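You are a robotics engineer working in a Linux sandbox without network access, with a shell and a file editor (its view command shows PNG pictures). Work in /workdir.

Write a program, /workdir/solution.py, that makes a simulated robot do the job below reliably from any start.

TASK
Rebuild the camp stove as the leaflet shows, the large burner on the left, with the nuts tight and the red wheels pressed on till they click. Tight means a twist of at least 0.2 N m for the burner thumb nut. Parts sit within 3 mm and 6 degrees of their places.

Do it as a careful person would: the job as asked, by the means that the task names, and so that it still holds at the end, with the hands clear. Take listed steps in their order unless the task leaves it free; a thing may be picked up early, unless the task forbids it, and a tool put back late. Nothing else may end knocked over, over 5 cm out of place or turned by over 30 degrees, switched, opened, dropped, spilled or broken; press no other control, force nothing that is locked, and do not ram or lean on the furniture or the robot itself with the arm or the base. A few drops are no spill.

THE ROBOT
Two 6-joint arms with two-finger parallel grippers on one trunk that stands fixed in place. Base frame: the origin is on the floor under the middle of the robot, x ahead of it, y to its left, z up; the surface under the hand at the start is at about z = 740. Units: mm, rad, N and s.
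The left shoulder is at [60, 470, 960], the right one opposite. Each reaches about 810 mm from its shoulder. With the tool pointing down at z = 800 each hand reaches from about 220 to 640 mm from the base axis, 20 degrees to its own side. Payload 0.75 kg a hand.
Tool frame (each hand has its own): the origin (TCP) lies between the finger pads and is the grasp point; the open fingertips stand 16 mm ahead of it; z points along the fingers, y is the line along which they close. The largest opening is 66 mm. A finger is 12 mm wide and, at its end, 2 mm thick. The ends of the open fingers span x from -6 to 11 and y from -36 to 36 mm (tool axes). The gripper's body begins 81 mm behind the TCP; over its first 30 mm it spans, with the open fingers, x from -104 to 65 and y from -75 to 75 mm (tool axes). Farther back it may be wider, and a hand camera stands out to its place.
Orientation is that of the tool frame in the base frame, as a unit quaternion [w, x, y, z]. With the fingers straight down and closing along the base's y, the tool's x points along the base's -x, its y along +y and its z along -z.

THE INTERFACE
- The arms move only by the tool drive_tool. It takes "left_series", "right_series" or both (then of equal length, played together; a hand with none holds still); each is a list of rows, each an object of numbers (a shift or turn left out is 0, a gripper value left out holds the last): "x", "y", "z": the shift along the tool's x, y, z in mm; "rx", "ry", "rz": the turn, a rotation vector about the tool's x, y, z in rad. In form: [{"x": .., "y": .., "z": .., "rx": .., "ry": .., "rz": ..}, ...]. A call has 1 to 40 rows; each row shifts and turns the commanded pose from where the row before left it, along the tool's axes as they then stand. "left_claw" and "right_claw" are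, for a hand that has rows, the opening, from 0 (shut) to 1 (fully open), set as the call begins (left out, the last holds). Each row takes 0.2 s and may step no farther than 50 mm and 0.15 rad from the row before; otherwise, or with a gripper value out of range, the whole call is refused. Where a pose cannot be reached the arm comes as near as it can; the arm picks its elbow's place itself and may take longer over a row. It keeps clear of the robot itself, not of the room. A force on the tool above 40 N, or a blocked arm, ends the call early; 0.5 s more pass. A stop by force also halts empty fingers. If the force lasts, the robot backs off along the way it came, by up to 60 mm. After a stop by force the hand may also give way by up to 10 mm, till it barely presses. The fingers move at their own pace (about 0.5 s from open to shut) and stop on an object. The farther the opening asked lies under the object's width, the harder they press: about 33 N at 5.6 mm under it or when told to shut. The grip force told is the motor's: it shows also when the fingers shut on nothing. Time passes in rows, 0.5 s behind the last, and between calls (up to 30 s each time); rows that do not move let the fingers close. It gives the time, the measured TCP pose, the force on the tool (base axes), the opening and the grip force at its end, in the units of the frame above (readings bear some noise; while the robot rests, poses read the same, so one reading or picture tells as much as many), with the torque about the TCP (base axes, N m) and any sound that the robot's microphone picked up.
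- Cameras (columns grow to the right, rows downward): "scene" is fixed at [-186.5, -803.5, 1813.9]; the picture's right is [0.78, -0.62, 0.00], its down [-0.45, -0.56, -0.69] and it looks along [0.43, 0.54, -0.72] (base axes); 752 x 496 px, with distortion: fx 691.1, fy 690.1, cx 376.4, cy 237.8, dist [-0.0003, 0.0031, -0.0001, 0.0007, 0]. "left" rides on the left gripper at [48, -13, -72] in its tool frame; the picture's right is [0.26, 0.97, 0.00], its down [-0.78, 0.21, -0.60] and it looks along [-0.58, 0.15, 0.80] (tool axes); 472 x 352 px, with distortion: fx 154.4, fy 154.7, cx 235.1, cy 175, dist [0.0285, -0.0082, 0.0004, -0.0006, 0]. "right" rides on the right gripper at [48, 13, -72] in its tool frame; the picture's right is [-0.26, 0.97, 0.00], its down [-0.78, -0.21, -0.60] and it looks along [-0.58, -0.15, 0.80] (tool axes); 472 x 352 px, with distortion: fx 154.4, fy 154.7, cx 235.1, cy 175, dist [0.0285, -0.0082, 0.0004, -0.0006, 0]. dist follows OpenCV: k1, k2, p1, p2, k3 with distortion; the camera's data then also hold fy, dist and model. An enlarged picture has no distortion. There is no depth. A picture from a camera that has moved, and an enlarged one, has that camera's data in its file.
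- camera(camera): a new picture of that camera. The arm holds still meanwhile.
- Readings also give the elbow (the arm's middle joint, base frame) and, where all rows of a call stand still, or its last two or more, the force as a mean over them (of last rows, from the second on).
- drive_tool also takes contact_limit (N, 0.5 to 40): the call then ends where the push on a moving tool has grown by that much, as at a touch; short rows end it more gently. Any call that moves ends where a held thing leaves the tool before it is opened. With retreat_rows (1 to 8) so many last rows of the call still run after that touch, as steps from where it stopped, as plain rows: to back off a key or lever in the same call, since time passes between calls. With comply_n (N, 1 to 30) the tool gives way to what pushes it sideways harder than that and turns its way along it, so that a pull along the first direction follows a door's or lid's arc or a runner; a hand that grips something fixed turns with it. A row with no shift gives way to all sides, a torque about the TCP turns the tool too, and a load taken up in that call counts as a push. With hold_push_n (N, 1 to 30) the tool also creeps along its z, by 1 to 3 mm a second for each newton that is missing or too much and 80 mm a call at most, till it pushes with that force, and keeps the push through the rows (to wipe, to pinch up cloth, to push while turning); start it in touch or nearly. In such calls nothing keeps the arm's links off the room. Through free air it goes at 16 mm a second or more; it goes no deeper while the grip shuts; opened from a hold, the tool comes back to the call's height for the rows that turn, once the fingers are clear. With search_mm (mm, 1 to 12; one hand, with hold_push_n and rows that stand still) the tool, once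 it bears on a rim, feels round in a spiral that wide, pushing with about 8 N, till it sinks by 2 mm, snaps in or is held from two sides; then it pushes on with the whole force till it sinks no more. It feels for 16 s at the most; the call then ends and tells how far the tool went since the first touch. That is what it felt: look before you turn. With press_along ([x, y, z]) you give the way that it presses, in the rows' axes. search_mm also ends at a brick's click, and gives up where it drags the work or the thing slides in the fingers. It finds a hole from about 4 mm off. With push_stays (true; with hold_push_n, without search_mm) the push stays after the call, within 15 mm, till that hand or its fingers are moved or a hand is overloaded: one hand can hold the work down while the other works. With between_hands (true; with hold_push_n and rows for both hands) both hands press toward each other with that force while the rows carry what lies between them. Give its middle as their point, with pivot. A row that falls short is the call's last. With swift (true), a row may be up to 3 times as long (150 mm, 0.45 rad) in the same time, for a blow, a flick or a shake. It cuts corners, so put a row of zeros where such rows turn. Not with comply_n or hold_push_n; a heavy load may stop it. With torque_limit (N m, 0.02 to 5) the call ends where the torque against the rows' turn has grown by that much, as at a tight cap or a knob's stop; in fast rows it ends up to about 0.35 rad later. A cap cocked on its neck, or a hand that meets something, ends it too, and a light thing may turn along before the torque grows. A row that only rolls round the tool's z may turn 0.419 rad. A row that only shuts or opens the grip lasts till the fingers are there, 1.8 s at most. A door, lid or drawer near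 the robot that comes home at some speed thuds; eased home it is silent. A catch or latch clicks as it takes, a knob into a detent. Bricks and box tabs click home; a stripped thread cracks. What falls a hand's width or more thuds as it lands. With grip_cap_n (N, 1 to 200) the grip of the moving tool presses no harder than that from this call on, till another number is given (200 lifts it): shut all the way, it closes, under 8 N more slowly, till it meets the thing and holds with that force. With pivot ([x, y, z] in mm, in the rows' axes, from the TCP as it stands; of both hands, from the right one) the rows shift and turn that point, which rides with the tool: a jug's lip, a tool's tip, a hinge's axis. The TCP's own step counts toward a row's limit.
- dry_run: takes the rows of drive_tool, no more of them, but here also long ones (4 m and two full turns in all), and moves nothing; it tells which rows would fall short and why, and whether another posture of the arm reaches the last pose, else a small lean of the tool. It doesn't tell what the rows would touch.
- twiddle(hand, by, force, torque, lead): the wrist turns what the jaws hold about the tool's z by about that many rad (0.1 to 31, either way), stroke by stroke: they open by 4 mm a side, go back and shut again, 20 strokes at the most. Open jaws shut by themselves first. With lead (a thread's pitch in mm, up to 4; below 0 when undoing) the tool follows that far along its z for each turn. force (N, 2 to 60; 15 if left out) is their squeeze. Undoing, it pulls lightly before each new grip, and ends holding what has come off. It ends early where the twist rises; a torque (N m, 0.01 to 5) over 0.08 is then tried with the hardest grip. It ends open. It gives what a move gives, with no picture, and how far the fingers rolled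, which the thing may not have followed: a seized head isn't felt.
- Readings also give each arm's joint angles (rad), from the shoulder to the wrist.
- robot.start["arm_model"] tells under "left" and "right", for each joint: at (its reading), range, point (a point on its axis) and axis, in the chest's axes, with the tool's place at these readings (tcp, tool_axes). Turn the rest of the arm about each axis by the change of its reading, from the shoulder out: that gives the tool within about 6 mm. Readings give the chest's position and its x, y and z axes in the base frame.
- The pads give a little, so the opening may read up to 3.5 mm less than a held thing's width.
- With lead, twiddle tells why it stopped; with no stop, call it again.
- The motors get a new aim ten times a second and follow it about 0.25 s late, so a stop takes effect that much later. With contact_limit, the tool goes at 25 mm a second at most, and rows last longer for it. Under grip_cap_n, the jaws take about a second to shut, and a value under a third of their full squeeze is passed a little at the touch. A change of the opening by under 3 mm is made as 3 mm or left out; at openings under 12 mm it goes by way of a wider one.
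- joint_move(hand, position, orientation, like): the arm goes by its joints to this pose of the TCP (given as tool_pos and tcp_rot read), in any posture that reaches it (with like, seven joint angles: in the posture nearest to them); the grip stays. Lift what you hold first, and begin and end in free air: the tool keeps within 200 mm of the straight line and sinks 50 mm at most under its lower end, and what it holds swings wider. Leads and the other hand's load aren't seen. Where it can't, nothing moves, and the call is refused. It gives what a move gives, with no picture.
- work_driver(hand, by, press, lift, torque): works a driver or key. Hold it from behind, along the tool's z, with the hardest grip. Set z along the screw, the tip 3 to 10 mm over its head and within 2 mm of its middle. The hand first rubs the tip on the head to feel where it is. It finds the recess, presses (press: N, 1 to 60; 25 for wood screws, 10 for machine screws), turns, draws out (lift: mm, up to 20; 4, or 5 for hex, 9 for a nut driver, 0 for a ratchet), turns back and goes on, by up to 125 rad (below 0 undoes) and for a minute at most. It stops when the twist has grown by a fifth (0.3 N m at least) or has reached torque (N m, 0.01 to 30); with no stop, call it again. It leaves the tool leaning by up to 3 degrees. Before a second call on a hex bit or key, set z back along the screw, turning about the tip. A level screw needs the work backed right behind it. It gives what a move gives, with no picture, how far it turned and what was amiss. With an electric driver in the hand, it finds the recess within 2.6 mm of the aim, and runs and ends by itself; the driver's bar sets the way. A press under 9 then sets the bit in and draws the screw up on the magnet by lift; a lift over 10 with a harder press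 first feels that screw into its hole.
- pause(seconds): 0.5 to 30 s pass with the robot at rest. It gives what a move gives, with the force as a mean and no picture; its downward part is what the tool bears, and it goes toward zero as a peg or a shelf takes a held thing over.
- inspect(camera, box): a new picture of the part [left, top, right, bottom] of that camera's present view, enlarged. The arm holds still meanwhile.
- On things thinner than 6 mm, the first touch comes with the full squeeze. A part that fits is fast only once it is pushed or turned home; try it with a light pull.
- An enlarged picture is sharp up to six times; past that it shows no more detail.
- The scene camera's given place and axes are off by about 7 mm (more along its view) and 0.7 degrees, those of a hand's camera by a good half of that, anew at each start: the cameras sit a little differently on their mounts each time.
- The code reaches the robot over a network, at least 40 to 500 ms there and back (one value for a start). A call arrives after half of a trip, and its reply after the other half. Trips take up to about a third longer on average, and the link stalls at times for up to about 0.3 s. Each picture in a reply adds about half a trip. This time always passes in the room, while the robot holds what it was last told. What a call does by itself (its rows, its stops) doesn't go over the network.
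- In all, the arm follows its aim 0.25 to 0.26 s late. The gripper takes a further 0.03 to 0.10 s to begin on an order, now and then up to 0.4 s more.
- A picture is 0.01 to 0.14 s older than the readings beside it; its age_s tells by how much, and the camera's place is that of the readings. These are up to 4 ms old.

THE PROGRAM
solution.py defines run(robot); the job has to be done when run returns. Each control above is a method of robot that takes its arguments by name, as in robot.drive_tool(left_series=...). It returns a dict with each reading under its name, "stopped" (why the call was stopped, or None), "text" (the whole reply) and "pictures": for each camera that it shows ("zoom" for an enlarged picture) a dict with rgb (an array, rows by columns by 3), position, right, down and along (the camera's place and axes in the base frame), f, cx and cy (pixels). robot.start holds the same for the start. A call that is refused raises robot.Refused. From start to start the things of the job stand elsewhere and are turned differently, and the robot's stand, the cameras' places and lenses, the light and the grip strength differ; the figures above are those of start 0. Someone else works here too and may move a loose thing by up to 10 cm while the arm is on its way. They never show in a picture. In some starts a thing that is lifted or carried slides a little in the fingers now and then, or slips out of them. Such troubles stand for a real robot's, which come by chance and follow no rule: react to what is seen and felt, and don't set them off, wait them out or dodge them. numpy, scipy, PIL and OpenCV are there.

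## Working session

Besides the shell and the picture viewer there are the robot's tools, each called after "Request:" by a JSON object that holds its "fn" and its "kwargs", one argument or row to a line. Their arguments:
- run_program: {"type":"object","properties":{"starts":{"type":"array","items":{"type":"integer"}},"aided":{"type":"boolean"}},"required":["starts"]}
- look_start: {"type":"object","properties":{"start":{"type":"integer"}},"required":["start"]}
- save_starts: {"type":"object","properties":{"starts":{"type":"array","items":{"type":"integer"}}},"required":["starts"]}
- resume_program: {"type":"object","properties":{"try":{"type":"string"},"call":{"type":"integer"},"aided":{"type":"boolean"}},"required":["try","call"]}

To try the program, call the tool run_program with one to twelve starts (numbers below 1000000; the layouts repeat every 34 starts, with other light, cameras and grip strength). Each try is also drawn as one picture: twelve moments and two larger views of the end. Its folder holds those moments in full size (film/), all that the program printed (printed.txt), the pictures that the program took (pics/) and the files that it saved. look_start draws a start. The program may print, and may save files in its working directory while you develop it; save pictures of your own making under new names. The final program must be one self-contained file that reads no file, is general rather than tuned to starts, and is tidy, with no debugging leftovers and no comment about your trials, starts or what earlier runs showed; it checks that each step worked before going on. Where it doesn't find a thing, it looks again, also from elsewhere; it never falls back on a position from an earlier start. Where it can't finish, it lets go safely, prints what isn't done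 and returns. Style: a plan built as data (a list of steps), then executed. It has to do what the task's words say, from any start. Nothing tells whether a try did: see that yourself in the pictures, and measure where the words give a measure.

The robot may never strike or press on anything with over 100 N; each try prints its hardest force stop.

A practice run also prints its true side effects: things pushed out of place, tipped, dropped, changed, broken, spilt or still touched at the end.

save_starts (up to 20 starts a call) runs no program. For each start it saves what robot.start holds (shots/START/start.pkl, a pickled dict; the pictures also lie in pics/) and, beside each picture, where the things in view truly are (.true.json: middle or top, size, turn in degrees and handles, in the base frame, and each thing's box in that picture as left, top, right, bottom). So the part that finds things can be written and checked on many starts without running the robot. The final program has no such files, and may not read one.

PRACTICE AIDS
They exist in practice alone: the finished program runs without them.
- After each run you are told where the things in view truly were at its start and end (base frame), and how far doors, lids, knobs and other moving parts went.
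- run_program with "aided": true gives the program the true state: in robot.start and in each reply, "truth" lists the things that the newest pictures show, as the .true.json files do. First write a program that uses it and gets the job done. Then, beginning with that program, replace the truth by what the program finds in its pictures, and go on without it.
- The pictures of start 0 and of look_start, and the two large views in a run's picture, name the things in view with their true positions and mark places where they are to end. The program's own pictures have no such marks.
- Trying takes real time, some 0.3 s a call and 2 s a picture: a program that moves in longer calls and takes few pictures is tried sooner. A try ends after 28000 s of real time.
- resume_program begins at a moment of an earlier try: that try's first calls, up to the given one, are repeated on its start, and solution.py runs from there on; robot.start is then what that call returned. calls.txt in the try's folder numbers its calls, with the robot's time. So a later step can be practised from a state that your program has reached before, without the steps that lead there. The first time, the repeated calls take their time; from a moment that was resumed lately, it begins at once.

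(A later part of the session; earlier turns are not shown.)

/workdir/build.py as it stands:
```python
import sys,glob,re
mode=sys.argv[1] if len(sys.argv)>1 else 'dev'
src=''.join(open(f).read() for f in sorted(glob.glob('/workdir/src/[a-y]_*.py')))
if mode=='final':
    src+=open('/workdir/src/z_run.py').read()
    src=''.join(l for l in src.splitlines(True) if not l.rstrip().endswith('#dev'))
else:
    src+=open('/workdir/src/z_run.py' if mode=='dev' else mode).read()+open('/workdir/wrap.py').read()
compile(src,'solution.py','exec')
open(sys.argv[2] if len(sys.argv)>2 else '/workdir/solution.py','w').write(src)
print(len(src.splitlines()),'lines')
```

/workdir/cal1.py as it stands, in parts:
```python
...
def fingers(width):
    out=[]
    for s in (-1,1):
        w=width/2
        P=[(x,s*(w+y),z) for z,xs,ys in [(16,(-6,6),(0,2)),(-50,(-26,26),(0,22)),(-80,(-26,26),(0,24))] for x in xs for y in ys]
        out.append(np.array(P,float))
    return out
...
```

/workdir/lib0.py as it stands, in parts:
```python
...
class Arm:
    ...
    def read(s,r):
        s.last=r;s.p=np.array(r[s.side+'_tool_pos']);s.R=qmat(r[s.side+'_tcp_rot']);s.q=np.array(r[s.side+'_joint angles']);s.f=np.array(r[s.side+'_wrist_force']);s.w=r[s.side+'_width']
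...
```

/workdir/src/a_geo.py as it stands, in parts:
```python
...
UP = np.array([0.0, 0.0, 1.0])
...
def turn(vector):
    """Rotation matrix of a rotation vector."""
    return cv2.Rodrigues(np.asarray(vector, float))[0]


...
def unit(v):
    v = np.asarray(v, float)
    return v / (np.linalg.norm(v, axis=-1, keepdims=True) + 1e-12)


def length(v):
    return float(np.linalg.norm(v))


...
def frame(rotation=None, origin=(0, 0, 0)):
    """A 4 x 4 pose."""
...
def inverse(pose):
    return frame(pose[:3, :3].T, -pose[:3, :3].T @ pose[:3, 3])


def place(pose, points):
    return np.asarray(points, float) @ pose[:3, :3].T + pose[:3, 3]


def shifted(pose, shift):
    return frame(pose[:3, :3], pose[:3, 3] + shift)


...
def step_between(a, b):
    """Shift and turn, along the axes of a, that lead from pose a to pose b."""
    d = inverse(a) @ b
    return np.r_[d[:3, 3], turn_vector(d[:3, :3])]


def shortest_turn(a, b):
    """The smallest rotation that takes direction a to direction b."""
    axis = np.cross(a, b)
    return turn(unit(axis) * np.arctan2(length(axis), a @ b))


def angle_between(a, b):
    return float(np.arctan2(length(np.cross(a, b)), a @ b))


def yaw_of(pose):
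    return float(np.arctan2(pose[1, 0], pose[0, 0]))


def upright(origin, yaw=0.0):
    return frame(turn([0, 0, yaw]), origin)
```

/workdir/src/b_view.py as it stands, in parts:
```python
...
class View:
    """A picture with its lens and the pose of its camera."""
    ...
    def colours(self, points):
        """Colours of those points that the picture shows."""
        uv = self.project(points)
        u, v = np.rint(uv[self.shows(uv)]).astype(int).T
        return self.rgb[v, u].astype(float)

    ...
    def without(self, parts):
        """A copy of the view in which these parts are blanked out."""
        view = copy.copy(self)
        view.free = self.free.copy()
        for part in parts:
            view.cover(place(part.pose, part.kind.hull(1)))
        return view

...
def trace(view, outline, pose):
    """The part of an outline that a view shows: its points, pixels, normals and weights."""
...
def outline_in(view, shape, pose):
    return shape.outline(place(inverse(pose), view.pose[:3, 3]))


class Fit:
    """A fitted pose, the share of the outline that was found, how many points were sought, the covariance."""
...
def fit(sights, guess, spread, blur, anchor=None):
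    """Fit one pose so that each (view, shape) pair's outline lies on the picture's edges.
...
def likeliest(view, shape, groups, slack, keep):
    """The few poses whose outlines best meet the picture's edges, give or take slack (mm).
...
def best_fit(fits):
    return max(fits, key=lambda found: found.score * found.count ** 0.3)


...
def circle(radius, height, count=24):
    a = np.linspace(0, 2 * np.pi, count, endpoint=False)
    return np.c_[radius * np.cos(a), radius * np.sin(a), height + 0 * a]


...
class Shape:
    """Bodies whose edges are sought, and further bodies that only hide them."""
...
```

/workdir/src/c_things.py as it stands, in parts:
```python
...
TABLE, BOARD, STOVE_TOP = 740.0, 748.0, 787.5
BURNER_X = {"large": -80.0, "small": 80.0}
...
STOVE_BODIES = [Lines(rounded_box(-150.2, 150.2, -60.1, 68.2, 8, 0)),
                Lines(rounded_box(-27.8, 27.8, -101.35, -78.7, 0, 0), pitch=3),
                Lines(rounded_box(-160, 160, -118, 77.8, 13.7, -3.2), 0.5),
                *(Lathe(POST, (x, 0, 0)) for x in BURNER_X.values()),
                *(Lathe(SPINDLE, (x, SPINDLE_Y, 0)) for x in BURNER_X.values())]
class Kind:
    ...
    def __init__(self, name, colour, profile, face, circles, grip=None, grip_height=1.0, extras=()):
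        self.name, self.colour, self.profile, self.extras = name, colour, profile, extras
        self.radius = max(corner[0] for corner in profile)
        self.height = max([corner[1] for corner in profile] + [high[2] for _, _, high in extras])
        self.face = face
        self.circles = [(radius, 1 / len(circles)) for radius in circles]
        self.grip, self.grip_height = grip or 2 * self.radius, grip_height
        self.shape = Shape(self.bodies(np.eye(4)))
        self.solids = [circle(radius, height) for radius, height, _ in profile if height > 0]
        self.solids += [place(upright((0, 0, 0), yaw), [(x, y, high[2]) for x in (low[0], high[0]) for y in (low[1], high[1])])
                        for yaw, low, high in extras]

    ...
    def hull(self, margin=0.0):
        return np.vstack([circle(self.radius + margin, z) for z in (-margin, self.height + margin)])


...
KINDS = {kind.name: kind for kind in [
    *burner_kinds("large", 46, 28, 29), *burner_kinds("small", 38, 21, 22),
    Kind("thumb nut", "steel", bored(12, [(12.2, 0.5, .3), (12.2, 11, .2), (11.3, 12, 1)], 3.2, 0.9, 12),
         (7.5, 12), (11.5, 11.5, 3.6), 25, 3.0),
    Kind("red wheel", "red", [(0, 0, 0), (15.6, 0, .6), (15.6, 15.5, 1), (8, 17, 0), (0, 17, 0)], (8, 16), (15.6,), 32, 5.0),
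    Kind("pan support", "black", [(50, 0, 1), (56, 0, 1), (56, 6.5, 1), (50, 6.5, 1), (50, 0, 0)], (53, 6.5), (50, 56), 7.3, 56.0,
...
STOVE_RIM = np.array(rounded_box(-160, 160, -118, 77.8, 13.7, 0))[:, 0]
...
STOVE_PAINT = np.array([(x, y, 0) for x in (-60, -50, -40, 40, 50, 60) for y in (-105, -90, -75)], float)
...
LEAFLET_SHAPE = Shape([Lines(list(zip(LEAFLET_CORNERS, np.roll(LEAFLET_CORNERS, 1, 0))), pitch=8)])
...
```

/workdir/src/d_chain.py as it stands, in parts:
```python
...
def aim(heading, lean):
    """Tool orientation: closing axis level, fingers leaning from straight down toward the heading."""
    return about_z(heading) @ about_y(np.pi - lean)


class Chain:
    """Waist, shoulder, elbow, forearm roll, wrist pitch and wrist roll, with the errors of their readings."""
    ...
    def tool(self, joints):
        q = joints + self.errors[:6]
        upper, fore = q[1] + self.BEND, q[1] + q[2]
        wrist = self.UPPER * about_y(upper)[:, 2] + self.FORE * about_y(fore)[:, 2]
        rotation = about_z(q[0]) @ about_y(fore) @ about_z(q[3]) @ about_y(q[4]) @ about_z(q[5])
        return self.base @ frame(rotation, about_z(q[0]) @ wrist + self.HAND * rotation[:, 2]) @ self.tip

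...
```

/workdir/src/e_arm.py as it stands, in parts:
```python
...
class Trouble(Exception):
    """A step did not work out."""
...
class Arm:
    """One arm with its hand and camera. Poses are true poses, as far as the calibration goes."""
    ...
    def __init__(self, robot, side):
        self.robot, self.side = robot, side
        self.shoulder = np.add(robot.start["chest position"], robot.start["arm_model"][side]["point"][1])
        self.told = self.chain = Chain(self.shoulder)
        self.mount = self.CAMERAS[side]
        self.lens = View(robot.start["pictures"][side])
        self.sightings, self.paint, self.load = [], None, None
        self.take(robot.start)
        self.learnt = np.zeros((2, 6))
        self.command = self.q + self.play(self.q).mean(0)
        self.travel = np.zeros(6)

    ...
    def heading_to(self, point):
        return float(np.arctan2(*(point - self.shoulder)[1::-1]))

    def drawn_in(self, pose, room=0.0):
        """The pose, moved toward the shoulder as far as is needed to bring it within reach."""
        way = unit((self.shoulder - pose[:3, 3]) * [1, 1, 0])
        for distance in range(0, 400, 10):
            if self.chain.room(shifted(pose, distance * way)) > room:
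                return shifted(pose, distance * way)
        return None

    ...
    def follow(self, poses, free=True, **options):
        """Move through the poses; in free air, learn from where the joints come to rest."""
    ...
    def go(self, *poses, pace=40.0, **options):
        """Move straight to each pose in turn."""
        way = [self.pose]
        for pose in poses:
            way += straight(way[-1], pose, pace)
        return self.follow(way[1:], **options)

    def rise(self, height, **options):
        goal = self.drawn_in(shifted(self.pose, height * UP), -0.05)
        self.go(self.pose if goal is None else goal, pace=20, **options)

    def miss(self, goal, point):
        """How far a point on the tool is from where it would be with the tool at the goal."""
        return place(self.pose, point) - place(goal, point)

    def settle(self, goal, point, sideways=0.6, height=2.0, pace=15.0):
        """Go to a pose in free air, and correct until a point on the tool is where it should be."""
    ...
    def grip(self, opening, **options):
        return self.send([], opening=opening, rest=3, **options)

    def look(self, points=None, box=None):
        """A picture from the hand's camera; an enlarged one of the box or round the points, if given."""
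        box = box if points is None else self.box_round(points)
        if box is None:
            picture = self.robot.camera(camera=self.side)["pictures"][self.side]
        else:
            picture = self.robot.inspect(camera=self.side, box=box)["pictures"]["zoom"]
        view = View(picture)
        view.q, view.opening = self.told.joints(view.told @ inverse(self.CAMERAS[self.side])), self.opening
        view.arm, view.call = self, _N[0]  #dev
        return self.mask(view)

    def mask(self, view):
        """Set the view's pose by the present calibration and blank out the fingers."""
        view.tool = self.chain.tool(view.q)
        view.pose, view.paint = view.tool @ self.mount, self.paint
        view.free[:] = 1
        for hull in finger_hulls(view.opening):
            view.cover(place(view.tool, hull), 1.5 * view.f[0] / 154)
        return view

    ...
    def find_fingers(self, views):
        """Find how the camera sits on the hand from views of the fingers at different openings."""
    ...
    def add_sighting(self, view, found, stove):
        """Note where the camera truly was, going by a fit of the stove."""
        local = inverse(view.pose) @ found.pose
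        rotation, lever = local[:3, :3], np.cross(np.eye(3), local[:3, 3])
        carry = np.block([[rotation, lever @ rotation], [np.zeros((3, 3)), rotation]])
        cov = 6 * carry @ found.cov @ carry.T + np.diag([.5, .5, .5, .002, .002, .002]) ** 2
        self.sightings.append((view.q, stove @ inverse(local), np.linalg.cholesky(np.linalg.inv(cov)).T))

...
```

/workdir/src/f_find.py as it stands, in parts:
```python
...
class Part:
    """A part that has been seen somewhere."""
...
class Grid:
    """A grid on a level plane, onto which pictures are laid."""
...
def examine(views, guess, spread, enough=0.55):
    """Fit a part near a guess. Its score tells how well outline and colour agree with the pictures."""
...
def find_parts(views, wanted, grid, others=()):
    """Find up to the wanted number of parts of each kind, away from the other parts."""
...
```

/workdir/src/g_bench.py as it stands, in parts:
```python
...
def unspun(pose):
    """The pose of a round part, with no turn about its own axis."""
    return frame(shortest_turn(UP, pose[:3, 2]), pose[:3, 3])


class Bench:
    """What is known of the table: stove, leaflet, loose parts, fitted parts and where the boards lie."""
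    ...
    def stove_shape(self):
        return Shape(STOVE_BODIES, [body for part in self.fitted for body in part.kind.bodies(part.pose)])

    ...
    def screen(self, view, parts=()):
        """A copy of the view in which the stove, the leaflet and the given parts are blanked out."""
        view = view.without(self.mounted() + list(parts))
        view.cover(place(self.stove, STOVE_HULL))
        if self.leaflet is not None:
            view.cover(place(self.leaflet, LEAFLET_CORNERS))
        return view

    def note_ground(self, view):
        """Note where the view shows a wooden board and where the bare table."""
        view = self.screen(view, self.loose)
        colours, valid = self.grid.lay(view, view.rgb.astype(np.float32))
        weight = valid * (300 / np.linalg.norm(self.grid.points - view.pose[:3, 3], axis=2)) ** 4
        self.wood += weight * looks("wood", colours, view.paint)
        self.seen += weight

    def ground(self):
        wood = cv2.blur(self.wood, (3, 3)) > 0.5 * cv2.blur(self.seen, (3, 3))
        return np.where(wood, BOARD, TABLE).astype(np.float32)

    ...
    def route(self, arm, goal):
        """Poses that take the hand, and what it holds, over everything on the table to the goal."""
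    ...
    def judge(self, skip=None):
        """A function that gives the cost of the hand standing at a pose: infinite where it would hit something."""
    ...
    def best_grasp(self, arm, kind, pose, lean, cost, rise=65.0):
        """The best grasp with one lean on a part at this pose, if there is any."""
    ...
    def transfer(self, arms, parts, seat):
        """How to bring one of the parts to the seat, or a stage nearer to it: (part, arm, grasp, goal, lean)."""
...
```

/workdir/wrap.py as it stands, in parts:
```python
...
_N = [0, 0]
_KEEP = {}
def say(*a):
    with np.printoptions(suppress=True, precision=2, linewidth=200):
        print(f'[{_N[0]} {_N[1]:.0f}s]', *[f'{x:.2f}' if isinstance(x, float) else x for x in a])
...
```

```bash
cd /workdir; cat > src/h_scout.py <<'E'


# ---------------------------------------------------------------- getting to know the table

class Scout:
    """Moves the arms through free air, and finds the stove, the leaflet and the parts."""

    # Looks at the stove: aim along the stove, distance, turn of the hand, lean of the hand, opening.
    STOVE_LOOKS = [(0, 300, 0, .2, 66), (0, 270, .9, .1, 46), (0, 270, -.9, .1, 23), (-80, 230, 0, .6, 35),
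                   (80, 230, .5, .55, 56), (0, 380, -.5, .5, 0), (0, 220, 0, 0, 0)]
    # Looks at the table: the left camera's place and the hand's lean; the right arm mirrors them.
    SURVEYS = [[(330, 140, 1160, 0), (430, 140, 1120, .32), (430, 440, 1130, .32), (330, 440, 1160, 0)],
               [(250, 250, 1080, -.1), (400, 30, 1040, .1), (520, 150, 1060, .35), (560, 440, 1060, .35),
                (400, 580, 1060, .1), (250, 520, 1080, -.1)]]
    SURVEY_BOXES = [[45, 2, 245, 151], [227, 2, 427, 151]]
    FINGER_BOX = [140, 100, 330, 242]

    def __init__(self, robot):
        self.robot, self.bench = robot, Bench()
        self.arms = [Arm(robot, side) for side in ("left", "right")]

    def park(self, arm):
        goal = frame(aim(0, 0), [300, np.sign(arm.shoulder[1]) * 480, 1020])
        if length(step_between(arm.pose, goal)[:3]) > 30:
            arm.follow(self.bench.route(arm, goal), rest=0)

    def travel(self, arm, goal, **options):
        """Take one hand to the goal, with the other out of the way."""
        for other in self.arms:
            if other is not arm:
                self.park(other)
        arm.follow(self.bench.route(arm, goal), **options)

    def vantage(self, arm, point, distance, turned=0.0, lean=0.1):
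        """A pose from which the hand's camera sees a point, clear of the fingers."""
        rotation = aim(arm.heading_to(point) + turned, lean)
        pose = frame(rotation, point - rotation @ (arm.mount[:3, 3] + distance * unit([-0.25, 0, 0.97])))
        return arm.drawn_in(shifted(pose, max(900 - pose[2, 3], 0) * UP), 0.08)

    def survey_pose(self, arm, x, y, z, lean):
        side = np.sign(arm.shoulder[1])
        rotation = aim(-0.26 * side, lean)
        return arm.drawn_in(frame(rotation, [x, side * y, z] - rotation @ [48, 0, -72]), 0.03)

    def overviews(self):
        """Views of the whole table: from the fixed camera first, then from the hands."""
        yield View(self.robot.camera(camera="scene")["pictures"]["scene"]), 0.015
        for arm in self.arms:
            for look in self.SURVEYS[0][:2]:
                self.travel(arm, self.survey_pose(arm, *look), opening=0)
                yield arm.look(), 0.06

    def find_stove(self):
        """Find the stove and the leaflet. The stove, set level at its known height, anchors all that follows."""
        for arm in self.arms:
            self.park(arm)
        shape, best = Shape(STOVE_BODIES), Fit(None)
        places = np.mgrid[330:700:12, -290:291:12].reshape(2, -1).T
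        groups = [[upright([x, y, STOVE_TOP], yaw) for x, y in places] for yaw in np.arange(48) * np.pi / 24]
        for view, sway in self.overviews():
            found = best_fit([fit([(view, shape)], guess, [10, 10, 10, sway, sway, .1], 7)
                              for guess in likeliest(view, shape, groups, 8, 8)])
            say('stove', found.score, found.count, found.pose[:3, 3], yaw_of(found.pose))  #dev
            if found.score > best.score:
                best, best_view = found, view
            if best.score > 0.45:
                break
        if best.score < 0.34:
            raise Trouble("the stove is not to be seen")
        eye, middle = best_view.pose[:3, 3], best.pose[:3, 3]
        self.bench.stove = upright(eye + (middle - eye) * (STOVE_TOP - eye[2]) / (middle[2] - eye[2]), yaw_of(best.pose))
        best_view.pose = self.bench.stove @ inverse(best.pose) @ best_view.pose
        self.find_leaflet(best_view)

    def find_leaflet(self, view):
        places = np.mgrid[550:900:12, -350:351:12].reshape(2, -1).T
        groups = [[upright([x, y, TABLE], yaw) for x, y in places] for yaw in np.arange(-8, 9) * 0.05]
        found = best_fit([fit([(view, LEAFLET_SHAPE)], guess, [15, 15, 5, .02, .02, .1], 8)
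                          for guess in likeliest(view, LEAFLET_SHAPE, groups, 8, 4)])
        say('leaflet', found.score, found.count, found.pose[:3, 3], yaw_of(found.pose))  #dev
        if found.score > 0.6 and found.count > 50:
            self.bench.leaflet = upright([*found.pose[:2, 3], TABLE], yaw_of(found.pose))

    def sight_stove(self, arm, view, sway):
        """Improve an arm's calibration by a view of the stove, which may be off by sway (rad)."""
        stove, shape = self.bench.stove, self.bench.stove_shape()
        if len(trace(view, outline_in(view, shape, stove), stove)[0]) < 250:
            return
        steps = np.arange(-sway, sway + 0.01, 0.025)
        guesses = [view.pose @ frame(turn([a, b, c])) @ inverse(view.pose) @ stove
                   for a in steps for b in steps for c in steps[::2]]
        found = best_fit([fit([(view, shape)], guess, [15, 15, 15, .08, .08, .08], 7)
                          for guess in likeliest(view, shape, [guesses], 7, 5 if sway > 0.05 else 2)])
        if found.score > 0.45:
            arm.add_sighting(view, found, stove)
            misfits = arm.calibrate()
            say('  sighting', arm.side, found.score, found.count, step_between(stove, found.pose)[:3], misfits)  #dev
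            arm.paints += list(view.colours(place(found.pose, STOVE_PAINT)))
        else: say('  no sighting', found.score, found.count)  #dev

    def calibrate(self, arm):
        """Learn where the fingers and the camera truly are from views of the fingers and of the stove."""
        for attempt in range(3):
            stove_views, finger_views = [], []
            for along, distance, turned, lean, opening in self.STOVE_LOOKS:
                pose = self.vantage(arm, place(self.bench.stove, [along, 0, 0]), distance, turned + 0.2 * attempt, lean)
                if pose is None:
                    continue
                self.travel(arm, pose, opening=opening)
                stove_views.append(arm.look(place(self.bench.stove, 1.15 * STOVE_RIM)))
                if opening:
                    finger_views.append(arm.look(box=self.FINGER_BOX))
            fingers_found = arm.find_fingers(finger_views)
            for view in stove_views:
                self.sight_stove(arm, arm.mask(view), [0.15, 0.1, 0.1, 0.05][min(len(arm.sightings), 3)])
            if fingers_found and len(arm.sightings) >= 4:
                return
        raise Trouble(f"the {arm.side} camera could not be calibrated")

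    def wanted(self):
        """How many loose parts of each kind there should be."""
        counts = {kind: kind.count - sum(part.kind is kind for part in self.bench.fitted) for kind in KINDS.values()}
        return {kind: count for kind, count in counts.items() if count}

    def survey(self):
        """Look the whole table over for the loose parts; look again from elsewhere if some are missing."""
        bench, views = self.bench, []
        for looks in self.SURVEYS:
            for arm in sorted(self.arms, key=lambda arm: abs(arm.pose[1, 3])):
                taken = []
                for look in looks:
                    self.travel(arm, self.survey_pose(arm, *look), opening=0)
                    taken += [arm.look(box=box) for box in self.SURVEY_BOXES]
                for view in taken:
                    self.sight_stove(arm, arm.mask(view), 0.025)
                    if bench.leaflet is None:
                        self.find_leaflet(view)
                views += [arm.mask(view) for view in taken]
            bench.loose = find_parts([bench.screen(view) for view in views], self.wanted(),
                                     Grid((180, -700), (860, 700), TABLE + 12, 1.5))
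            for part in bench.loose: say('  part', part.kind.name, part.middle, np.degrees(angle_between(UP, part.pose[:3, 2])), part.score)  #dev
            if sum(part.score > 0.33 for part in bench.loose) >= sum(self.wanted().values()):
                break
        bench.table_points += [part.middle for part in bench.loose]
        for view in views:
            bench.note_ground(view)
E
cat > src/i_job.py <<'E'


# ---------------------------------------------------------------- picking and placing

class Job(Scout):
    """Carries out the steps of the plan."""

    HOVER = 55.0

    def levelled(self, part):
        """The part's pose, laid flat where it can only be lying flat."""
        tilt = angle_between(UP, part.pose[:3, 2])
        if tilt < 0.02 + 1.6 / part.kind.radius and not part.kind.extras or tilt < 0.025:
            return upright(part.middle - part.kind.height / 2 * UP, yaw_of(part.pose) if part.kind.extras else 0.0)
        return part.pose if part.kind.extras else unspun(part.pose)

    def look_closely(self, arm, part):
        """Correct the pose of a loose part from where the hand now is."""
        others = [other for other in self.bench.loose if other is not part]
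        view = arm.look(place(part.pose, part.kind.hull(12)))
        found = examine([view.without([other for other in others if not other.kind.extras])], part, 6)
        say('  close look', part.kind.name, found.score, found.middle, found.middle - part.middle, np.degrees(angle_between(UP, found.pose[:3, 2])))  #dev
        if found.score < 0.4:
            raise Trouble(f"the {part.kind.name} is not where it was")
        part.pose = self.levelled(found)

    def pick(self, arm, part, grasp):
        kind = part.kind
        self.travel(arm, shifted(grasp.tool(part.pose), self.HOVER * UP), opening=grasp.opening)
        for _ in range(3):
            self.look_closely(arm, part)
            grasp = self.bench.best_grasp(arm, kind, part.pose, grasp.lean, self.bench.judge(part))
            if grasp is None:
                raise Trouble(f"the {kind.name} needs another grasp")
            goal = grasp.tool(part.pose)
            away = step_between(arm.pose, shifted(goal, self.HOVER * UP))
            if length(away[:3]) < 15 and length(away[3:]) < 0.35:
                break
            self.travel(arm, shifted(goal, self.HOVER * UP))
        arm.go(shifted(goal, 40 * UP), shifted(goal, 16 * UP), pace=15)
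        if length(arm.miss(goal, grasp.pinch)[:2]) > 1.0:
            arm.settle(shifted(goal, 14 * UP), grasp.pinch, 1.0, 3.0)
        arm.go(goal, pace=5, free=False)
        say('  down', arm.miss(goal, grasp.pinch), arm.force)  #dev
        if arm.miss(goal, grasp.pinch)[2] > 1.2:
            arm.go(goal, pace=5)
            say('  down', arm.miss(goal, grasp.pinch), arm.force)  #dev
        if arm.miss(goal, grasp.pinch)[2] > 4:
            raise Trouble(f"the fingers did not get down to the {kind.name}")
        arm.grip(0)
        say('  gripped', arm.opening, kind.grip, arm.miss(goal, grasp.pinch))  #dev
        if not self.holds(arm, kind):
            raise Trouble(f"the fingers missed the {kind.name}")
        held = inverse(arm.pose) @ part.pose @ upright((0, 0, 0), grasp.heading)
        held[1, 3] = 0.0
        arm.load, arm.grasp = Part(kind, held), grasp
        self.bench.loose.remove(part)
        arm.go(shifted(arm.pose, 12 * UP), pace=6, rest=0)
        arm.rise(45, rest=0)

    @staticmethod
    def holds(arm, kind):
        return kind.grip - 5.5 < arm.opening < kind.grip + 2.5

    def look_in_hand(self, arm, view):
        """Correct the pose of the part in the fingers."""
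        load = arm.load
        spread = [4, 0.8, 3, .03, .15, .03]
        fits = [fit([(view, load.kind.shape)], view.tool @ shifted(load.pose, [x, 0, 0]), spread, 2.5) for x in (0, -5, 5)]
        found = best_fit(fits)
        say('  in hand', found.score, found.count, step_between(view.tool @ load.pose, found.pose) * [1, 1, 1, 57, 57, 57], arm.opening)  #dev
        if found.score < 0.3 or not self.holds(arm, load.kind):
            raise Trouble(f"the {load.kind.name} has slipped")
        load.pose = inverse(view.tool) @ found.pose

    def local_stove(self, view):
        """Where the stove lies as seen from close by."""
        found = fit([(view, self.bench.stove_shape())], self.bench.stove, [2.5, 2.5, 1.5, .006, .006, .008], 3)
        say('  local stove', found.score, found.count, step_between(self.bench.stove, found.pose) * [1, 1, 1, 57, 57, 57])  #dev
        if found.score < 0.35:
            raise Trouble("the stove is not where it was")
        return found.pose

    def tool_for(self, arm, grasp, goal):
        """The tool's pose that brings the held part to the goal, as near to the grasp's as can be."""
        rotation, held = grasp.tool(goal)[:3, :3], arm.load.pose
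        if arm.load.kind.extras:
            return goal @ upright((0, 0, 0), grasp.heading) @ inverse(held)
        rotation = shortest_turn(rotation @ held[:3, 2], goal[:3, 2]) @ rotation
        return frame(rotation, goal[:3, 3] - rotation @ held[:3, 3])

    def line_up(self, arm, seat, entry):
        """Bring the held part over its seat, entry mm above it. Gives the tool's pose at the seat."""
        bench, kind = self.bench, arm.load.kind
        grasp = bench.best_grasp(arm, kind, bench.stove @ seat, arm.grasp.lean, bench.judge())
        if grasp is None:
            raise Trouble(f"no room to fit the {kind.name}")
        self.travel(arm, shifted(self.tool_for(arm, grasp, bench.stove @ seat), (entry + 14) * UP))
        held = place(arm.pose @ arm.load.pose, kind.hull(10))
        self.look_in_hand(arm, arm.look(held))
        view = arm.look(np.vstack([held, place(bench.stove @ seat, circle(62, -seat[2, 3]))]))
        stove = self.local_stove(view.without([Part(kind, view.tool @ arm.load.pose)]))
        goal = self.tool_for(arm, grasp, stove @ seat)
        arm.settle(shifted(goal, (entry + 5) * UP), arm.load.pose[:3, 3], pace=6)
        return goal

    def let_go(self, arm):
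        kind = arm.load.kind
        arm.load = None
        arm.grip(min(kind.grip + 10, Arm.FULL_OPENING))

    def check_seated(self, arm, kind, seat):
        """See that a part lies on its seat."""
        goal = self.bench.stove @ seat
        view = arm.look(place(goal, kind.hull(25)))
        found = fit([(view, kind.shape)], goal, [3, 3, 3, .08, .08, .08], 2.5)
        self.bench.fitted.append(Part(kind, seat))
        say('  seated', found.score, found.count, step_between(self.local_stove(view) @ seat, found.pose) * [1, 1, 1, 57, 57, 57])  #dev

    def fetch(self, kind, seat):
        """Get a part of this kind into a hand that can take it to the seat. Gives the arm."""
        goal = self.bench.stove @ seat
        parts = [part for part in self.bench.loose if part.kind is kind]
        part, arm, grasp, rest = self.bench.transfer(self.arms, parts, goal)
        say('fetch', kind.name, arm.side, grasp.lean, grasp.heading, part.middle)  #dev
        self.pick(arm, part, grasp)
        return arm

    def stack(self, kind, seat, entry):
        """Slide a part down over what stands entry mm above its seat."""
        arm = self.fetch(kind, seat)
        goal = self.line_up(arm, seat, entry)
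        point = arm.load.pose[:3, 3]
        arm.go(shifted(goal, -0.5 * UP), pace=5, free=False)
        say('  lowered', arm.miss(goal, point), arm.force, arm.opening)  #dev
        self.let_go(arm)
        arm.go(shifted(arm.pose, 10 * UP), pace=5, rest=0)
        arm.rise(self.HOVER - 10)
        self.check_seated(arm, kind, seat)
E
python3 - <<'E'
def sub(f,a,b):
    s=open(f).read();assert s.count(a)==1,(f,a,s.count(a));open(f,'w').write(s.replace(a,b))
sub('/workdir/src/e_arm.py',"self.sightings, self.paint, self.load = [], None, None","self.sightings, self.paints = [], []\n        self.load = self.grasp = None")
sub('/workdir/src/e_arm.py',"view.pose, view.paint = view.tool @ self.mount, self.paint","view.pose, view.paint = view.tool @ self.mount, np.median(self.paints or [(200, 200, 200)], 0)")
sub('/workdir/src/e_arm.py',"view.arm, view.call = self, _N[0]  #dev","view.call = _N[0]  #dev")
sub('/workdir/src/c_things.py',"        self.face = face\n","        self.face = face\n        self.count = 1 if name.startswith((\"large\", \"small\")) and \"ribbed\" not in name else 2\n")
E
cat > src/z_run.py <<'E'


def run(robot):
    job = Job(robot)
    job.find_stove()
    for arm in job.arms:
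        job.calibrate(arm)
    job.survey()
    checkpoint(job)
    for name, height, entry in [("dish", 5.4, 57.5), ("ribbed ring", 17.4, 57.5), ("plain ring", 25.4, 57.5), ("ribbed ring", 33.4, 57.5), ("plate", 41.4, 57.5)]:
        for size, x in BURNER_X.items():
            job.stack(KINDS[f"{size} {name}"], upright([x, 0, height]), entry - height)
            checkpoint(job)
E
cat >> wrap.py <<'E'
def _state(job):
    P = lambda ps: [(p.kind.name, p.pose, p.score) for p in ps]
    b = job.bench
    return dict(arms=[dict({k: getattr(a, k) for k in ('mount', 'sightings', 'paints', 'learnt', 'command', 'q')}, errors=a.chain.errors) for a in job.arms],
                stove=b.stove, leaflet=b.leaflet, loose=P(b.loose), fitted=P(b.fitted), tp=b.table_points, wood=np.packbits(b.ground() > 744), seen=np.packbits(b.seen > 0))
def checkpoint(job):
    _KEEP.setdefault('states', {})[_N[0]] = _pickle.dumps(_state(job)); say('checkpoint', len(job.bench.fitted))
def restore(job, s):
    s = _pickle.loads(s); b = job.bench; P = lambda ps: [Part(KINDS[n], p, c) for n, p, c in ps]
    for a, d in zip(job.arms, s['arms']):
        a.chain = Chain(a.shoulder, d.pop('errors')); a.__dict__.update(d)
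    b.stove, b.leaflet, b.loose, b.fitted, b.table_points = s['stove'], s['leaflet'], P(s['loose']), P(s['fitted']), s['tp']
    U = lambda x: np.unpackbits(x)[:b.wood.size].reshape(b.wood.shape).astype(np.float32)
    b.wood, b.seen = U(s['wood']), U(s['seen'])
E
python3 build.py
```

```text
1457 lines
```

Request:
{"fn": "run_program", "kwargs": {
  "starts": [3],
  "aided": true
}}

```text
start 3: the program ran to its end; ended at 520 s after 282 calls; force stops 0; side effects: none; picture: runs/012_start3/film.png
truly, at the start (base frame, mm): stove body middle [465.0, -25.0, 792.0], turned -90.0 degrees; large burner dish middle [549.0, 209.0, 754.0], turned -177.0 degrees; large ribbed ring middle [401.0, 187.0, 752.0], turned -67.0 degrees; large plain ring middle [312.0, 183.0, 752.0], turned -22.0 degrees; large ribbed ring middle [425.0, 287.0, 752.0], turned -90.0 degrees; large burner plate middle [298.0, 89.0, 744.0], turned -120.0 degrees; pan support middle [620.0, 352.0, 779.0], turned -79.0 degrees; small burner dish middle [296.0, -10.0, 746.0], turned 96.0 degrees; small ribbed ring middle [377.0, -265.0, 752.0], turned 44.0 degrees; small plain ring middle [294.0, -129.0, 744.0], turned 81.0 degrees; small ribbed ring middle [502.0, -289.0, 752.0], turned 79.0 degrees; small burner plate middle [300.0, -198.0, 749.0], turned 38.0 degrees; pan support middle [590.0, -424.0, 780.0], turned 15.0 degrees; gas control wheel middle [372.0, 430.0, 748.0], turned 135.0 degrees; burner thumb nut middle [461.0, -424.0, 754.0], turned -26.0 degrees; gas control wheel middle [312.0, -492.0, 748.0], turned 129.0 degrees
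truly, at the end (base frame, mm): stove body middle [465.0, -25.0, 792.0], turned -90.0 degrees; large burner dish middle [479.0, 55.0, 799.0], turned 166.0 degrees; large ribbed ring middle [479.0, 55.0, 809.0], turned -49.0 degrees; large plain ring middle [480.0, 56.0, 817.0], turned -77.0 degrees; large ribbed ring middle [479.0, 55.0, 825.0], turned -161.0 degrees; large burner plate middle [480.0, 56.0, 833.0], turned -125.0 degrees; pan support middle [620.0, 352.0, 779.0], turned -79.0 degrees; small burner dish middle [480.0, -105.0, 799.0], turned 55.0 degrees; small ribbed ring middle [480.0, -105.0, 825.0], turned 57.0 degrees; small plain ring middle [479.0, -105.0, 817.0], turned -5.0 degrees; small ribbed ring middle [480.0, -106.0, 809.0], turned 97.0 degrees; small burner plate middle [481.0, -104.0, 833.0], turned -9.0 degrees; pan support middle [590.0, -424.0, 780.0], turned 15.0 degrees; burner thumb nut middle [478.0, 439.0, 746.0], turned 131.0 degrees; gas control wheel middle [372.0, 430.0, 748.0], turned 135.0 degrees; burner thumb nut middle [461.0, -424.0, 754.0], turned -26.0 degrees
s] fetch small ribbed ring right 0.00 0.63 [ 380.88 -263.38  751.51]
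[223 0s]   close look small ribbed ring 0.70 [ 380.72 -262.9   752.9 ] [-0.16  0.48  1.39] 0.26
[225 423s]    settle [ 0.9  -0.23  0.94]
[226 424s]   down [-0.04  0.42  0.81] [2.6 0.1 2.8]
[227 426s]   gripped 40.30 40 [-0.31  0.33  0.21]
[231 0s]   in hand 0.67 198 [-0.23  0.09 -0.91 -0.01  0.09 -0.  ] 40.30
[232 0s]   local stove 0.87 302 [-0.22 -0.03 -0.05  0.1   0.04  0.02]
[233 434s]    settle [-0.    0.99 -0.51]
[234 436s]    settle [ 1.   -2.73 -0.17]
[235 437s]    settle [-0.2  -0.19  0.41]
[236 439s]   lowered [1.01 1.18 4.23] [0.9 0.1 5.2] 40.30
[240 0s]   local stove 0.82 406 [-0.18  0.17  0.42 -0.02  0.09 -0.02]
[240 0s]   seated 0.57 215 [-1.65  2.75 -2.88 13.11  6.11 -0.05]
[240 0s] checkpoint 8
[240 0s]    transfer cost 1.96
[240 0s] fetch large plate left 0.15 5.45 [301.95  90.7  744.48]
[243 0s]   close look large plate 0.76 [302.74  90.12 743.69] [ 0.79 -0.59 -0.79] 0.38
[245 460s]    settle [ 1.77  0.38 -0.18]
[246 461s]    settle [-0.41  0.99 -1.59]
[247 463s]    settle [ 0.14 -0.89  0.63]
[248 464s]   down [-0.97  1.31 -0.06] [-1.8  2.  11.3]
[249 466s]   gripped 56.60 58 [-0.47  0.74  0.02]
[253 0s]   in hand 0.68 180 [ 1.37  0.17  0.09 -0.17 -0.29 -0.  ] 56.60
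[254 0s]   local stove 0.78 273 [0.06 0.34 0.2  0.08 0.01 0.08]
[255 474s]    settle [-0.53  0.02 -1.03]
[256 476s]   lowered [ 0.11 -0.19  1.82] [ 2.6 -4.2  2. ] 56.60
[260 0s]   local stove 0.76 368 [-0.18  0.27 -0.1   0.11 -0.01  0.07]
[260 0s]   seated 0.70 210 [-0.85 -0.22  0.1  -2.2   0.78 -0.06]
[260 0s] checkpoint 9
[260 0s]    transfer cost 0.54
[260 0s] fetch small plate right 0.15 1.36 [ 304.04 -196.82  748.85]
[263 0s]   close look small plate 0.71 [ 304.36 -195.97  748.48] [ 0.32  0.85 -0.38] 13.40
[265 496s]    settle [ 1.02 -1.03 -1.53]
[266 497s]    settle [-0.65 -0.28 -1.33]
[267 499s]   down [ 1.24 -0.93  1.02] [ 0.4 -0.3  2.6]
[268 500s]   gripped 42.90 44 [ 1.34 -0.93  0.92]
[272 0s]   in hand 0.63 156 [-0.06 -0.23 -0.35 -0.37  0.01 -0.  ] 42.90
[273 0s]   local stove 0.83 316 [-0.27  0.05  0.39  0.03  0.07 -0.07]
[274 509s]    settle [-0.73  0.31 -1.54]
[275 510s]    settle [ 0.64  1.68 -0.13]
[276 512s]    settle [-0.32  0.63 -0.13]
[277 513s]    settle [-0.71 -0.32  0.57]
[278 515s]   lowered [2.02 0.43 2.8 ] [-0.4  0.4  4.1] 42.90
[282 0s]   local stove 0.84 397 [-0.17  0.13  0.36 -0.01  0.07  0.  ]
[282 0s]   seated 0.70 189 [-0.62  1.14 -0.93  0.48 -0.02 -0.  ]
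[282 0s] checkpoint 10
```

```bash
cd /workdir; head -c 11000 runs/012_start3/printed.txt
```

```text
[3 0s] stove 0.78 1516 [485.15 -21.54 784.69] -1.57
[3 0s] leaflet 0.95 180 [663.6  -39.92 741.35] -0.01
[22 0s] fingers left 0.92 [-3.72  0.84  4.11]
[22 0s]   sighting left 0.82 1226 [ 5.16 -5.86  1.77] [0.04]
[22 0s]   sighting left 0.78 1379 [ 1.56 -0.58 -0.1 ] [0.52 0.53]
[22 0s]   sighting left 0.78 1107 [-0.4   0.8   0.57] [0.39 0.63 0.49]
[22 0s]   sighting left 0.77 991 [-0.88 -2.14 -0.24] [0.4  0.78 0.64 0.5 ]
[22 0s]   sighting left 0.71 1179 [-0.11 -0.53 -0.51] [0.46 0.68 0.73 0.57 0.57]
[22 0s]   sighting left 0.78 1304 [-0.05 -0.22  0.42] [0.45 0.75 0.65 0.63 0.61 0.76]
[22 0s]   sighting left 0.80 818 [-0.1   0.38  0.1 ] [0.4  0.77 0.54 0.7  0.67 0.78 0.58]
[42 0s] fingers right 0.91 [-3.85 -2.09  5.18]
[42 0s]   sighting right 0.86 1223 [ 3.43 -9.18  1.3 ] [0.03]
[42 0s]   sighting right 0.81 1209 [ 0.57  0.95 -0.29] [0.51 0.46]
[42 0s]   sighting right 0.83 1357 [-0.4  -1.19  0.03] [0.33 0.48 0.57]
[42 0s]   sighting right 0.70 969 [-0.51 -0.37 -0.6 ] [0.35 0.59 0.65 0.62]
[42 0s]   sighting right 0.76 982 [ 0.32 -0.17 -0.31] [0.4  0.54 0.74 0.55 0.54]
[42 0s]   sighting right 0.79 1464 [-0.05 -0.17  0.79] [0.45 0.56 0.82 0.61 0.54 0.78]
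[42 0s]   sighting right 0.86 1001 [ 0.02 -0.14  0.19] [0.43 0.52 0.77 0.65 0.56 0.79 0.38]
[54 0s]   sighting right 0.87 283 [ 0.21 -0.14  1.24] [0.44 0.49 0.8  0.66 0.55 0.77 0.38 0.52]
[54 0s]   sighting right 0.84 989 [ 0.28 -0.06  0.72] [0.43 0.48 0.81 0.69 0.56 0.77 0.35 0.48 0.73]
[54 0s]   sighting right 0.79 324 [-0.35 -0.1   0.49] [0.39 0.47 0.78 0.71 0.65 0.79 0.34 0.49 0.73 0.5 ]
[54 0s]   sighting right 0.86 672 [-0.11 -0.04  0.12] [0.37 0.47 0.78 0.69 0.67 0.81 0.35 0.48 0.72 0.47 0.3 ]
[54 0s]   sighting right 0.83 375 [ 1.31 -0.29 -0.34] [0.39 0.43 0.72 0.76 0.51 0.85 0.35 0.47 0.71 0.56 0.41 0.62]
[54 0s]   sighting right 0.77 720 [ 0.78 -0.15  0.55] [0.43 0.45 0.75 0.82 0.49 0.78 0.41 0.47 0.71 0.6  0.49 0.58 0.75]
[67 0s]   sighting left 0.83 1094 [-0.47 -0.19  0.28] [0.39 0.78 0.51 0.74 0.67 0.79 0.57 0.66]
[67 0s]   sighting left 0.84 799 [-0.2  -0.17  0.13] [0.37 0.78 0.53 0.76 0.71 0.77 0.56 0.65 0.5 ]
[67 0s]   sighting left 0.72 516 [-0.7  -0.29  1.  ] [0.39 0.82 0.55 0.75 0.7  0.72 0.59 0.66 0.51 0.66]
[67 0s]   part small dish [299.32  -8.15 746.22] 0.38 0.82
[67 0s]   part large dish [552.03 210.68 754.21] 0.71 0.78
[67 0s]   part pan support [ 594.87 -422.58  778.64] 6.62 0.74
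[67 0s]   part large plate [301.95  90.7  744.48] 0.48 0.80
[67 0s]   part pan support [623.1  353.84 779.75] 6.66 0.71
[67 0s]   part small ribbed ring [ 380.88 -263.38  751.51] 0.92 0.79
[67 0s]   part small plain ring [ 297.54 -127.27  743.36] 1.73 0.78
[67 0s]   part red wheel [375.57 431.47 749.68] 1.32 0.81
[67 0s]   part large plain ring [315.54 184.81 752.24] 1.16 0.74
[67 0s]   part small ribbed ring [ 506.06 -287.21  750.96] 1.73 0.78
[67 0s]   part red wheel [ 315.97 -490.68  748.23] 0.75 0.80
[67 0s]   part small plate [ 304.04 -196.82  748.85] 14.10 0.75
[67 0s]   part thumb nut [ 465.56 -422.82  753.73] 5.66 0.81
[67 0s]   part large ribbed ring [404.43 188.93 752.84] 1.95 0.71
[67 0s]   part thumb nut [481.53 440.27 748.41] 8.32 0.79
[67 0s]   part large ribbed ring [428.33 288.92 752.64] 1.27 0.65
[67 0s] checkpoint 0
[67 0s]    transfer cost 1.95
[67 0s] fetch large dish left 0.15 5.86 [552.03 210.68 754.21]
[69 0s]   close look large dish 0.75 [552.6  210.54 754.22] [ 0.57 -0.14  0.01] 1.45
[71 140s]    settle [ 0.55  0.34 -0.56]
[72 142s]   down [ 0.35 -0.13 -0.  ] [2.2 1.4 6. ]
[73 143s]   gripped 33.10 33.20 [ 0.27 -0.67 -0.12]
[77 0s]   in hand 0.63 251 [ 1.15  0.1   0.05  0.6  -0.14  0.  ] 33.10
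[78 0s]   local stove 0.80 271 [-0.12  0.44  0.02  0.14 -0.09  0.04]
[79 151s]    settle [ 2.91  1.71 -0.97]
[80 152s]    settle [-0.11 -1.17 -2.2 ]
[81 154s]    settle [-2.89  2.   -3.72]
[82 155s]    settle [ 1.57 -0.05  2.32]
[83 158s]   lowered [-0.34 -0.59  1.41] [ 5.  -3.5  6.3] 33.10
[87 0s]   local stove 0.77 442 [0.13 0.28 0.13 0.04 0.01 0.06]
[87 0s]   seated 0.64 322 [-0.57 -0.79 -0.11 -1.01  0.21 -0.14]
[87 0s] checkpoint 1
[87 0s]    transfer cost 1.91
[87 0s] fetch small dish right 0.00 0.94 [299.32  -8.15 746.22]
[90 0s]   close look small dish 0.73 [299.24  -7.8  746.76] [-0.09  0.35  0.54] 0.20
[92 0s]   close look small dish 0.77 [299.34  -7.86 746.87] [ 0.11 -0.05  0.1 ] 0.27
[94 184s]   down [ 0.27 -0.31 -1.28] [1.  1.7 5.3]
[95 185s]   gripped 31.90 33.20 [ 0.07 -0.1  -0.98]
[99 0s]   in hand 0.65 231 [-0.08 -0.13 -0.76 -0.24 -1.02 -0.01] 31.90
[100 0s]   local stove 0.87 196 [-0.13 -0.03 -0.09  0.18 -0.02 -0.03]
[101 193s]    settle [0.64 1.04 1.6 ]
[102 194s]    settle [-0.74 -1.94  0.23]
[103 195s]    settle [2.03 1.91 0.5 ]
[104 197s]    settle [-2.2  -2.22 -2.36]
[105 200s]   lowered [ 0.1  -0.73  0.49] [3.  2.9 3.5] 31.90
[109 0s]   local stove 0.82 490 [-0.01  0.08  0.11  0.15  0.06 -0.03]
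[109 0s]   seated 0.52 273 [-1.06  1.39  1.74  7.85  6.99  0.03]
[109 0s] checkpoint 2
[109 0s]    transfer cost 0.59
[109 0s] fetch large ribbed ring left 0.15 5.03 [404.43 188.93 752.84]
[112 0s]   close look large ribbed ring 0.58 [404.98 189.13 753.49] [0.55 0.2  0.64] 0.44
[114 220s]    settle [ 0.44 -0.05 -1.19]
[115 222s]   down [ 0.02 -0.05 -0.56] [ 0.9 -0.9  3.9]
[116 223s]   gripped 54.30 54 [ 0.17 -0.24 -0.87]
[120 0s]   in hand 0.58 201 [ 1.34 -0.02 -0.85  0.48 -0.07 -0.  ] 54.30
[121 0s]   local stove 0.79 265 [ 0.13  0.04 -0.1   0.18  0.1   0.09]
[122 231s]    settle [ 0.92  0.22 -0.94]
[123 233s]    settle [-1.87  0.05 -0.73]
[124 234s]    settle [ 3.11  4.29 -0.04]
[125 236s]    settle [0.72 0.82 0.36]
[126 239s]   lowered [-0.38 -1.    0.98] [ 2.4 -1.5  5.7] 54.30
[130 0s]   local stove 0.74 366 [ 0.1   0.22  0.03  0.06 -0.    0.05]
[130 0s]   seated 0.40 220 [-0.58 -1.38  1.35 -0.74  0.56 -0.05]
[130 0s] checkpoint 3
[130 0s]    transfer cost 0.40
[130 0s] fetch small ribbed ring right 0.00 0.42 [ 506.06 -287.21  750.96]
[133 0s]   close look small ribbed ring 0.54 [ 505.64 -286.91  752.59] [-0.42  0.3   1.63] 0.47
[135 258s]    settle [-1.42 -0.83 -1.3 ]
[136 259s]    settle [-0.17 -0.88 -1.  ]
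[137 261s]   down [ 1.06 -0.83  0.24] [-1.5 -0.2  3.5]
[138 262s]   gripped 40.70 40 [ 1.22 -0.52  0.13]
[142 0s]   in hand 0.67 202 [ 0.35  0.06 -0.52  0.03  0.02  0.  ] 40.70
[143 0s]   local stove 0.87 300 [-0.18 -0.15  0.09  0.13  0.03 -0.02]
[144 270s]    settle [0.99 1.97 1.49]
[145 272s]    settle [ 1.18 -0.16  1.51]
[146 273s]    settle [-0.19  0.72  1.02]
[147 274s]    settle [1.7  1.03 0.5 ]
[148 278s]   lowered [ 0.24 -1.19  0.87] [3.3 2.5 3.9] 40.70
[152 0s]   local stove 0.80 383 [-0.31  0.02  0.4   0.05  0.12 -0.01]
[152 0s]   seated 0.43 215 [-0.16  1.39 -0.36  9.03  4.85  0.03]
[152 0s] checkpoint 4
[152 0s]    transfer cost 2.24
[152 0s] fetch large plain ring left 0.15 0.10 [315.54 184.81 752.24]
[155 0s]   close look large plain ring 0.60 [316.05 184.9  751.11] [ 0.51  0.1  -1.13] 0.80
[157 297s]    settle [-1.43 -0.49 -0.12]
[158 299s]    settle [0.03 1.23 0.09]
[159 300s]    settle [0.57 0.37 0.2 ]
[160 302s]   down [-0.39  1.2   1.05] [-1.3  2.7  3.7]
[161 303s]   gripped 54.70 56 [ 1.02 -0.52  1.11]
[165 0s]   in hand 0.57 185 [ 0.9   0.09  1.27 -0.71  0.96 -0.  ] 54.70
[166 0s]   local stove 0.79 259 [-0.1   0.24 -0.08  0.09  0.07  0.05]
[167 313s]    settle [-0.61  0.95 -1.7 ]
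[168 314s]    settle [-0.28 -0.01  0.4 ]
[169 317s]   lowered [ 0.33 -1.    0.45] [ 2.2 -1.   6.6] 54.70
[173 0s]   local stove 0.76 375 [0.28 0.27 0.39 0.02 0.   0.06]
[173 0s]   seated 0.61 230 [-0.56 -0.54 -0.2   0.22 -0.41 -0.06]
[173 0s] checkpoint 5
[173 0s]    transfer cost 1.95
[173 0s] fetch small plain ring right 0.00 1.47 [ 297.54 -127.27  743.36]
[176 0s]   close look small plain ring 0.70 [ 297.89 -126.04  742.31] [ 0.35  1.23 -1.05] 0.10
[178 0s]   close look small plain ring 0.69 [ 297.29 -126.2   742.73] [-0.6  -0.15  0.43] 0.33
[180 0s]   close look small plain ring 0.70 [ 297.82 -125.92  742.39] [ 0.52  0.28 -0.35] 0.35
[183 347s]   down [0.14 0.68 0.97] [0.7 3.2 8.3]
[184 348s]   gripped 40.30 42 [-0.72  0.01  0.66]
[188 0s]   in hand 0.63 193 [-0.78 -0.08  1.12  0.6   0.48 -0.  ] 40.30
[189 0s]   local stove 0.87 291 [-0.16 -0.09  0.09  0.14  0.03  0.  ]
[190 358s]    settle [-0.73  1.3   1.02]
[191 359s]    settle [ 1.03 -0.79  1.23]
[192 360s]    settle [0.31 0.21 1.53]
[193 363s]   lowered [0.67 0.77 2.48] [ 2.5 -0.5  5.5] 39.90
[197 0s]   local stove 0.81 427 [-0.14 -0.01  0.41  0.07  0.11 -0.  ]
[197 0s]   seated 0.66 225 [-0.02 -0.42 -0.4  -1.31 -0.18  0.  ]
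[197 0s] checkpoint 6
[197 0s]    transfer cost 2.16
[197 0s] fetch large ribbed ring left 0.15 0.42 [428.33 288.92 752.64]
[200 0s]   close look large ribbed ring 0.54 [428.42 288.33 752.95] [ 0.09 -0.58  0.31] 0.11
[202 382s]    settle [-0.91  0.51 -0.98]
[203 384s]    settle [-0.62  1.07 -0.89]
[204 385s]    settle [-1.13  1.5  -0.47]
[205 386s]    settle [-0.45  0.27 -0.08]
[206 388s]   down [ 0.88 -0.22 -0.97] [ 0.5 -0.2  3.9]
[207 390s]   gripped 53.60 54 [ 0.87 -0.26 -1.18]
[211 0s]   in hand 0.61 197 [ 0.09  0.07 -0.03 -0.08 -0.13 -0.  ] 53.60
[212 0s]   local stove 0.80 343 [-0.03  0.23 -0.05  0.17  0.06  0.01]
[213 399s]    settle [ 1.62 -1.13  2.41]
[214 400s]    settle [ 1.36 -1.06  3.12]
[215 402s]    settle [-0.17 -0.4  -1.14]
[216 404s]   lowered [-0.2  -0.38  0.8 ] [ 5.7 -5.2 10.8] 53.60
[220 0s]   local stove 0.76 409 [ 0.05  0.31  0.18  0.13 -0.08  0.01]
[220 0s]   seated 0.51 219 [-0.5  -0.5   1.39  2.37  0.02 -0.03]
[220 0s] checkpoint 7
[220 0s]    transfer cost 1.90
[220 0s] fetch small ribbed ring right 0.00 0.63 [ 380.88 -263.38  751.51]
[223 0s]   close look small ribbed ring 0.70 [ 380.72 -262.9   752.9 ] [-0.16  0.48  1.39] 0.26
[225 423s]    settle [ 0.9  -0.23  0.94]
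[226 424s]   down [-0.04  0.42  0.81] [2.6 0.1 2.8]
[227 426s]   gripped 40.30 40 [-0.31  0.33  0.21]
[231 0s]   in hand 0.67 198 [-0.23  0.09 -0.91 -0.01  0.09 -0.  ] 40.30
[232 0s]   local stove 0.87 302 [-0.22 -0.03 -0.05  0.1   0.04  0.02]
[233 434s]    settle [-0.    0.99 -0.51]
[234 436s]    settle [ 1.   -2.73 -0.17]
[235 437s]    settle [-0.2  -0.19  0.41]
[236 439s]   lowered [1.01 1.18 4.23] [0.9 0.1 5.2] 40.30
[240 0s]   local stove 0.82 406 [-0.18  0.17  0.42 -0.02  0.09 -0.02]
[240 0s]   seated 0.57 215 [-1.65  2.75 -2.88 13.11  6.11 -0.05]
[240 0s] checkpoint 8
[240 0s]    transfer cost 1.96
[240 0s] fetch large plate left 0.15 5.45 [301.95  90.7  744.48]
[243 0s]   close look large plate 0.76 [302.74  90.12 743.69] [ 0.79 -0.59 -0.79] 0.38
[245 460s]    settle [ 1.77  0.38 -0.18]
[246 461s]    settle [-0.41  0.99 -1.59]
[247 463s]    settle [ 0.14 -0.89  0.63]
[248 464s]   down [-0.97  1.31 -0.06] [-1.8  2.  11.3]
[249 466s]   gripped 56.60 58 [-0.47  0.74  0.02]
[253 0s]   in hand 0.68 180 [ 1.37  0.17  0.09 -0.17 -0.29 -0.  ] 56.60
[254 0s]   local stove 0.78 273 [0.06 0.34 0.2  0.08 0.01 0.08]
[255 474s]    settle [-0.53  0.02 -1.03]
[256 476s]   lowered [ 0.11 -0.19  1.82] [ 2.6 -4.2  2. ] 56.60
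[260 0s]   local stov
```

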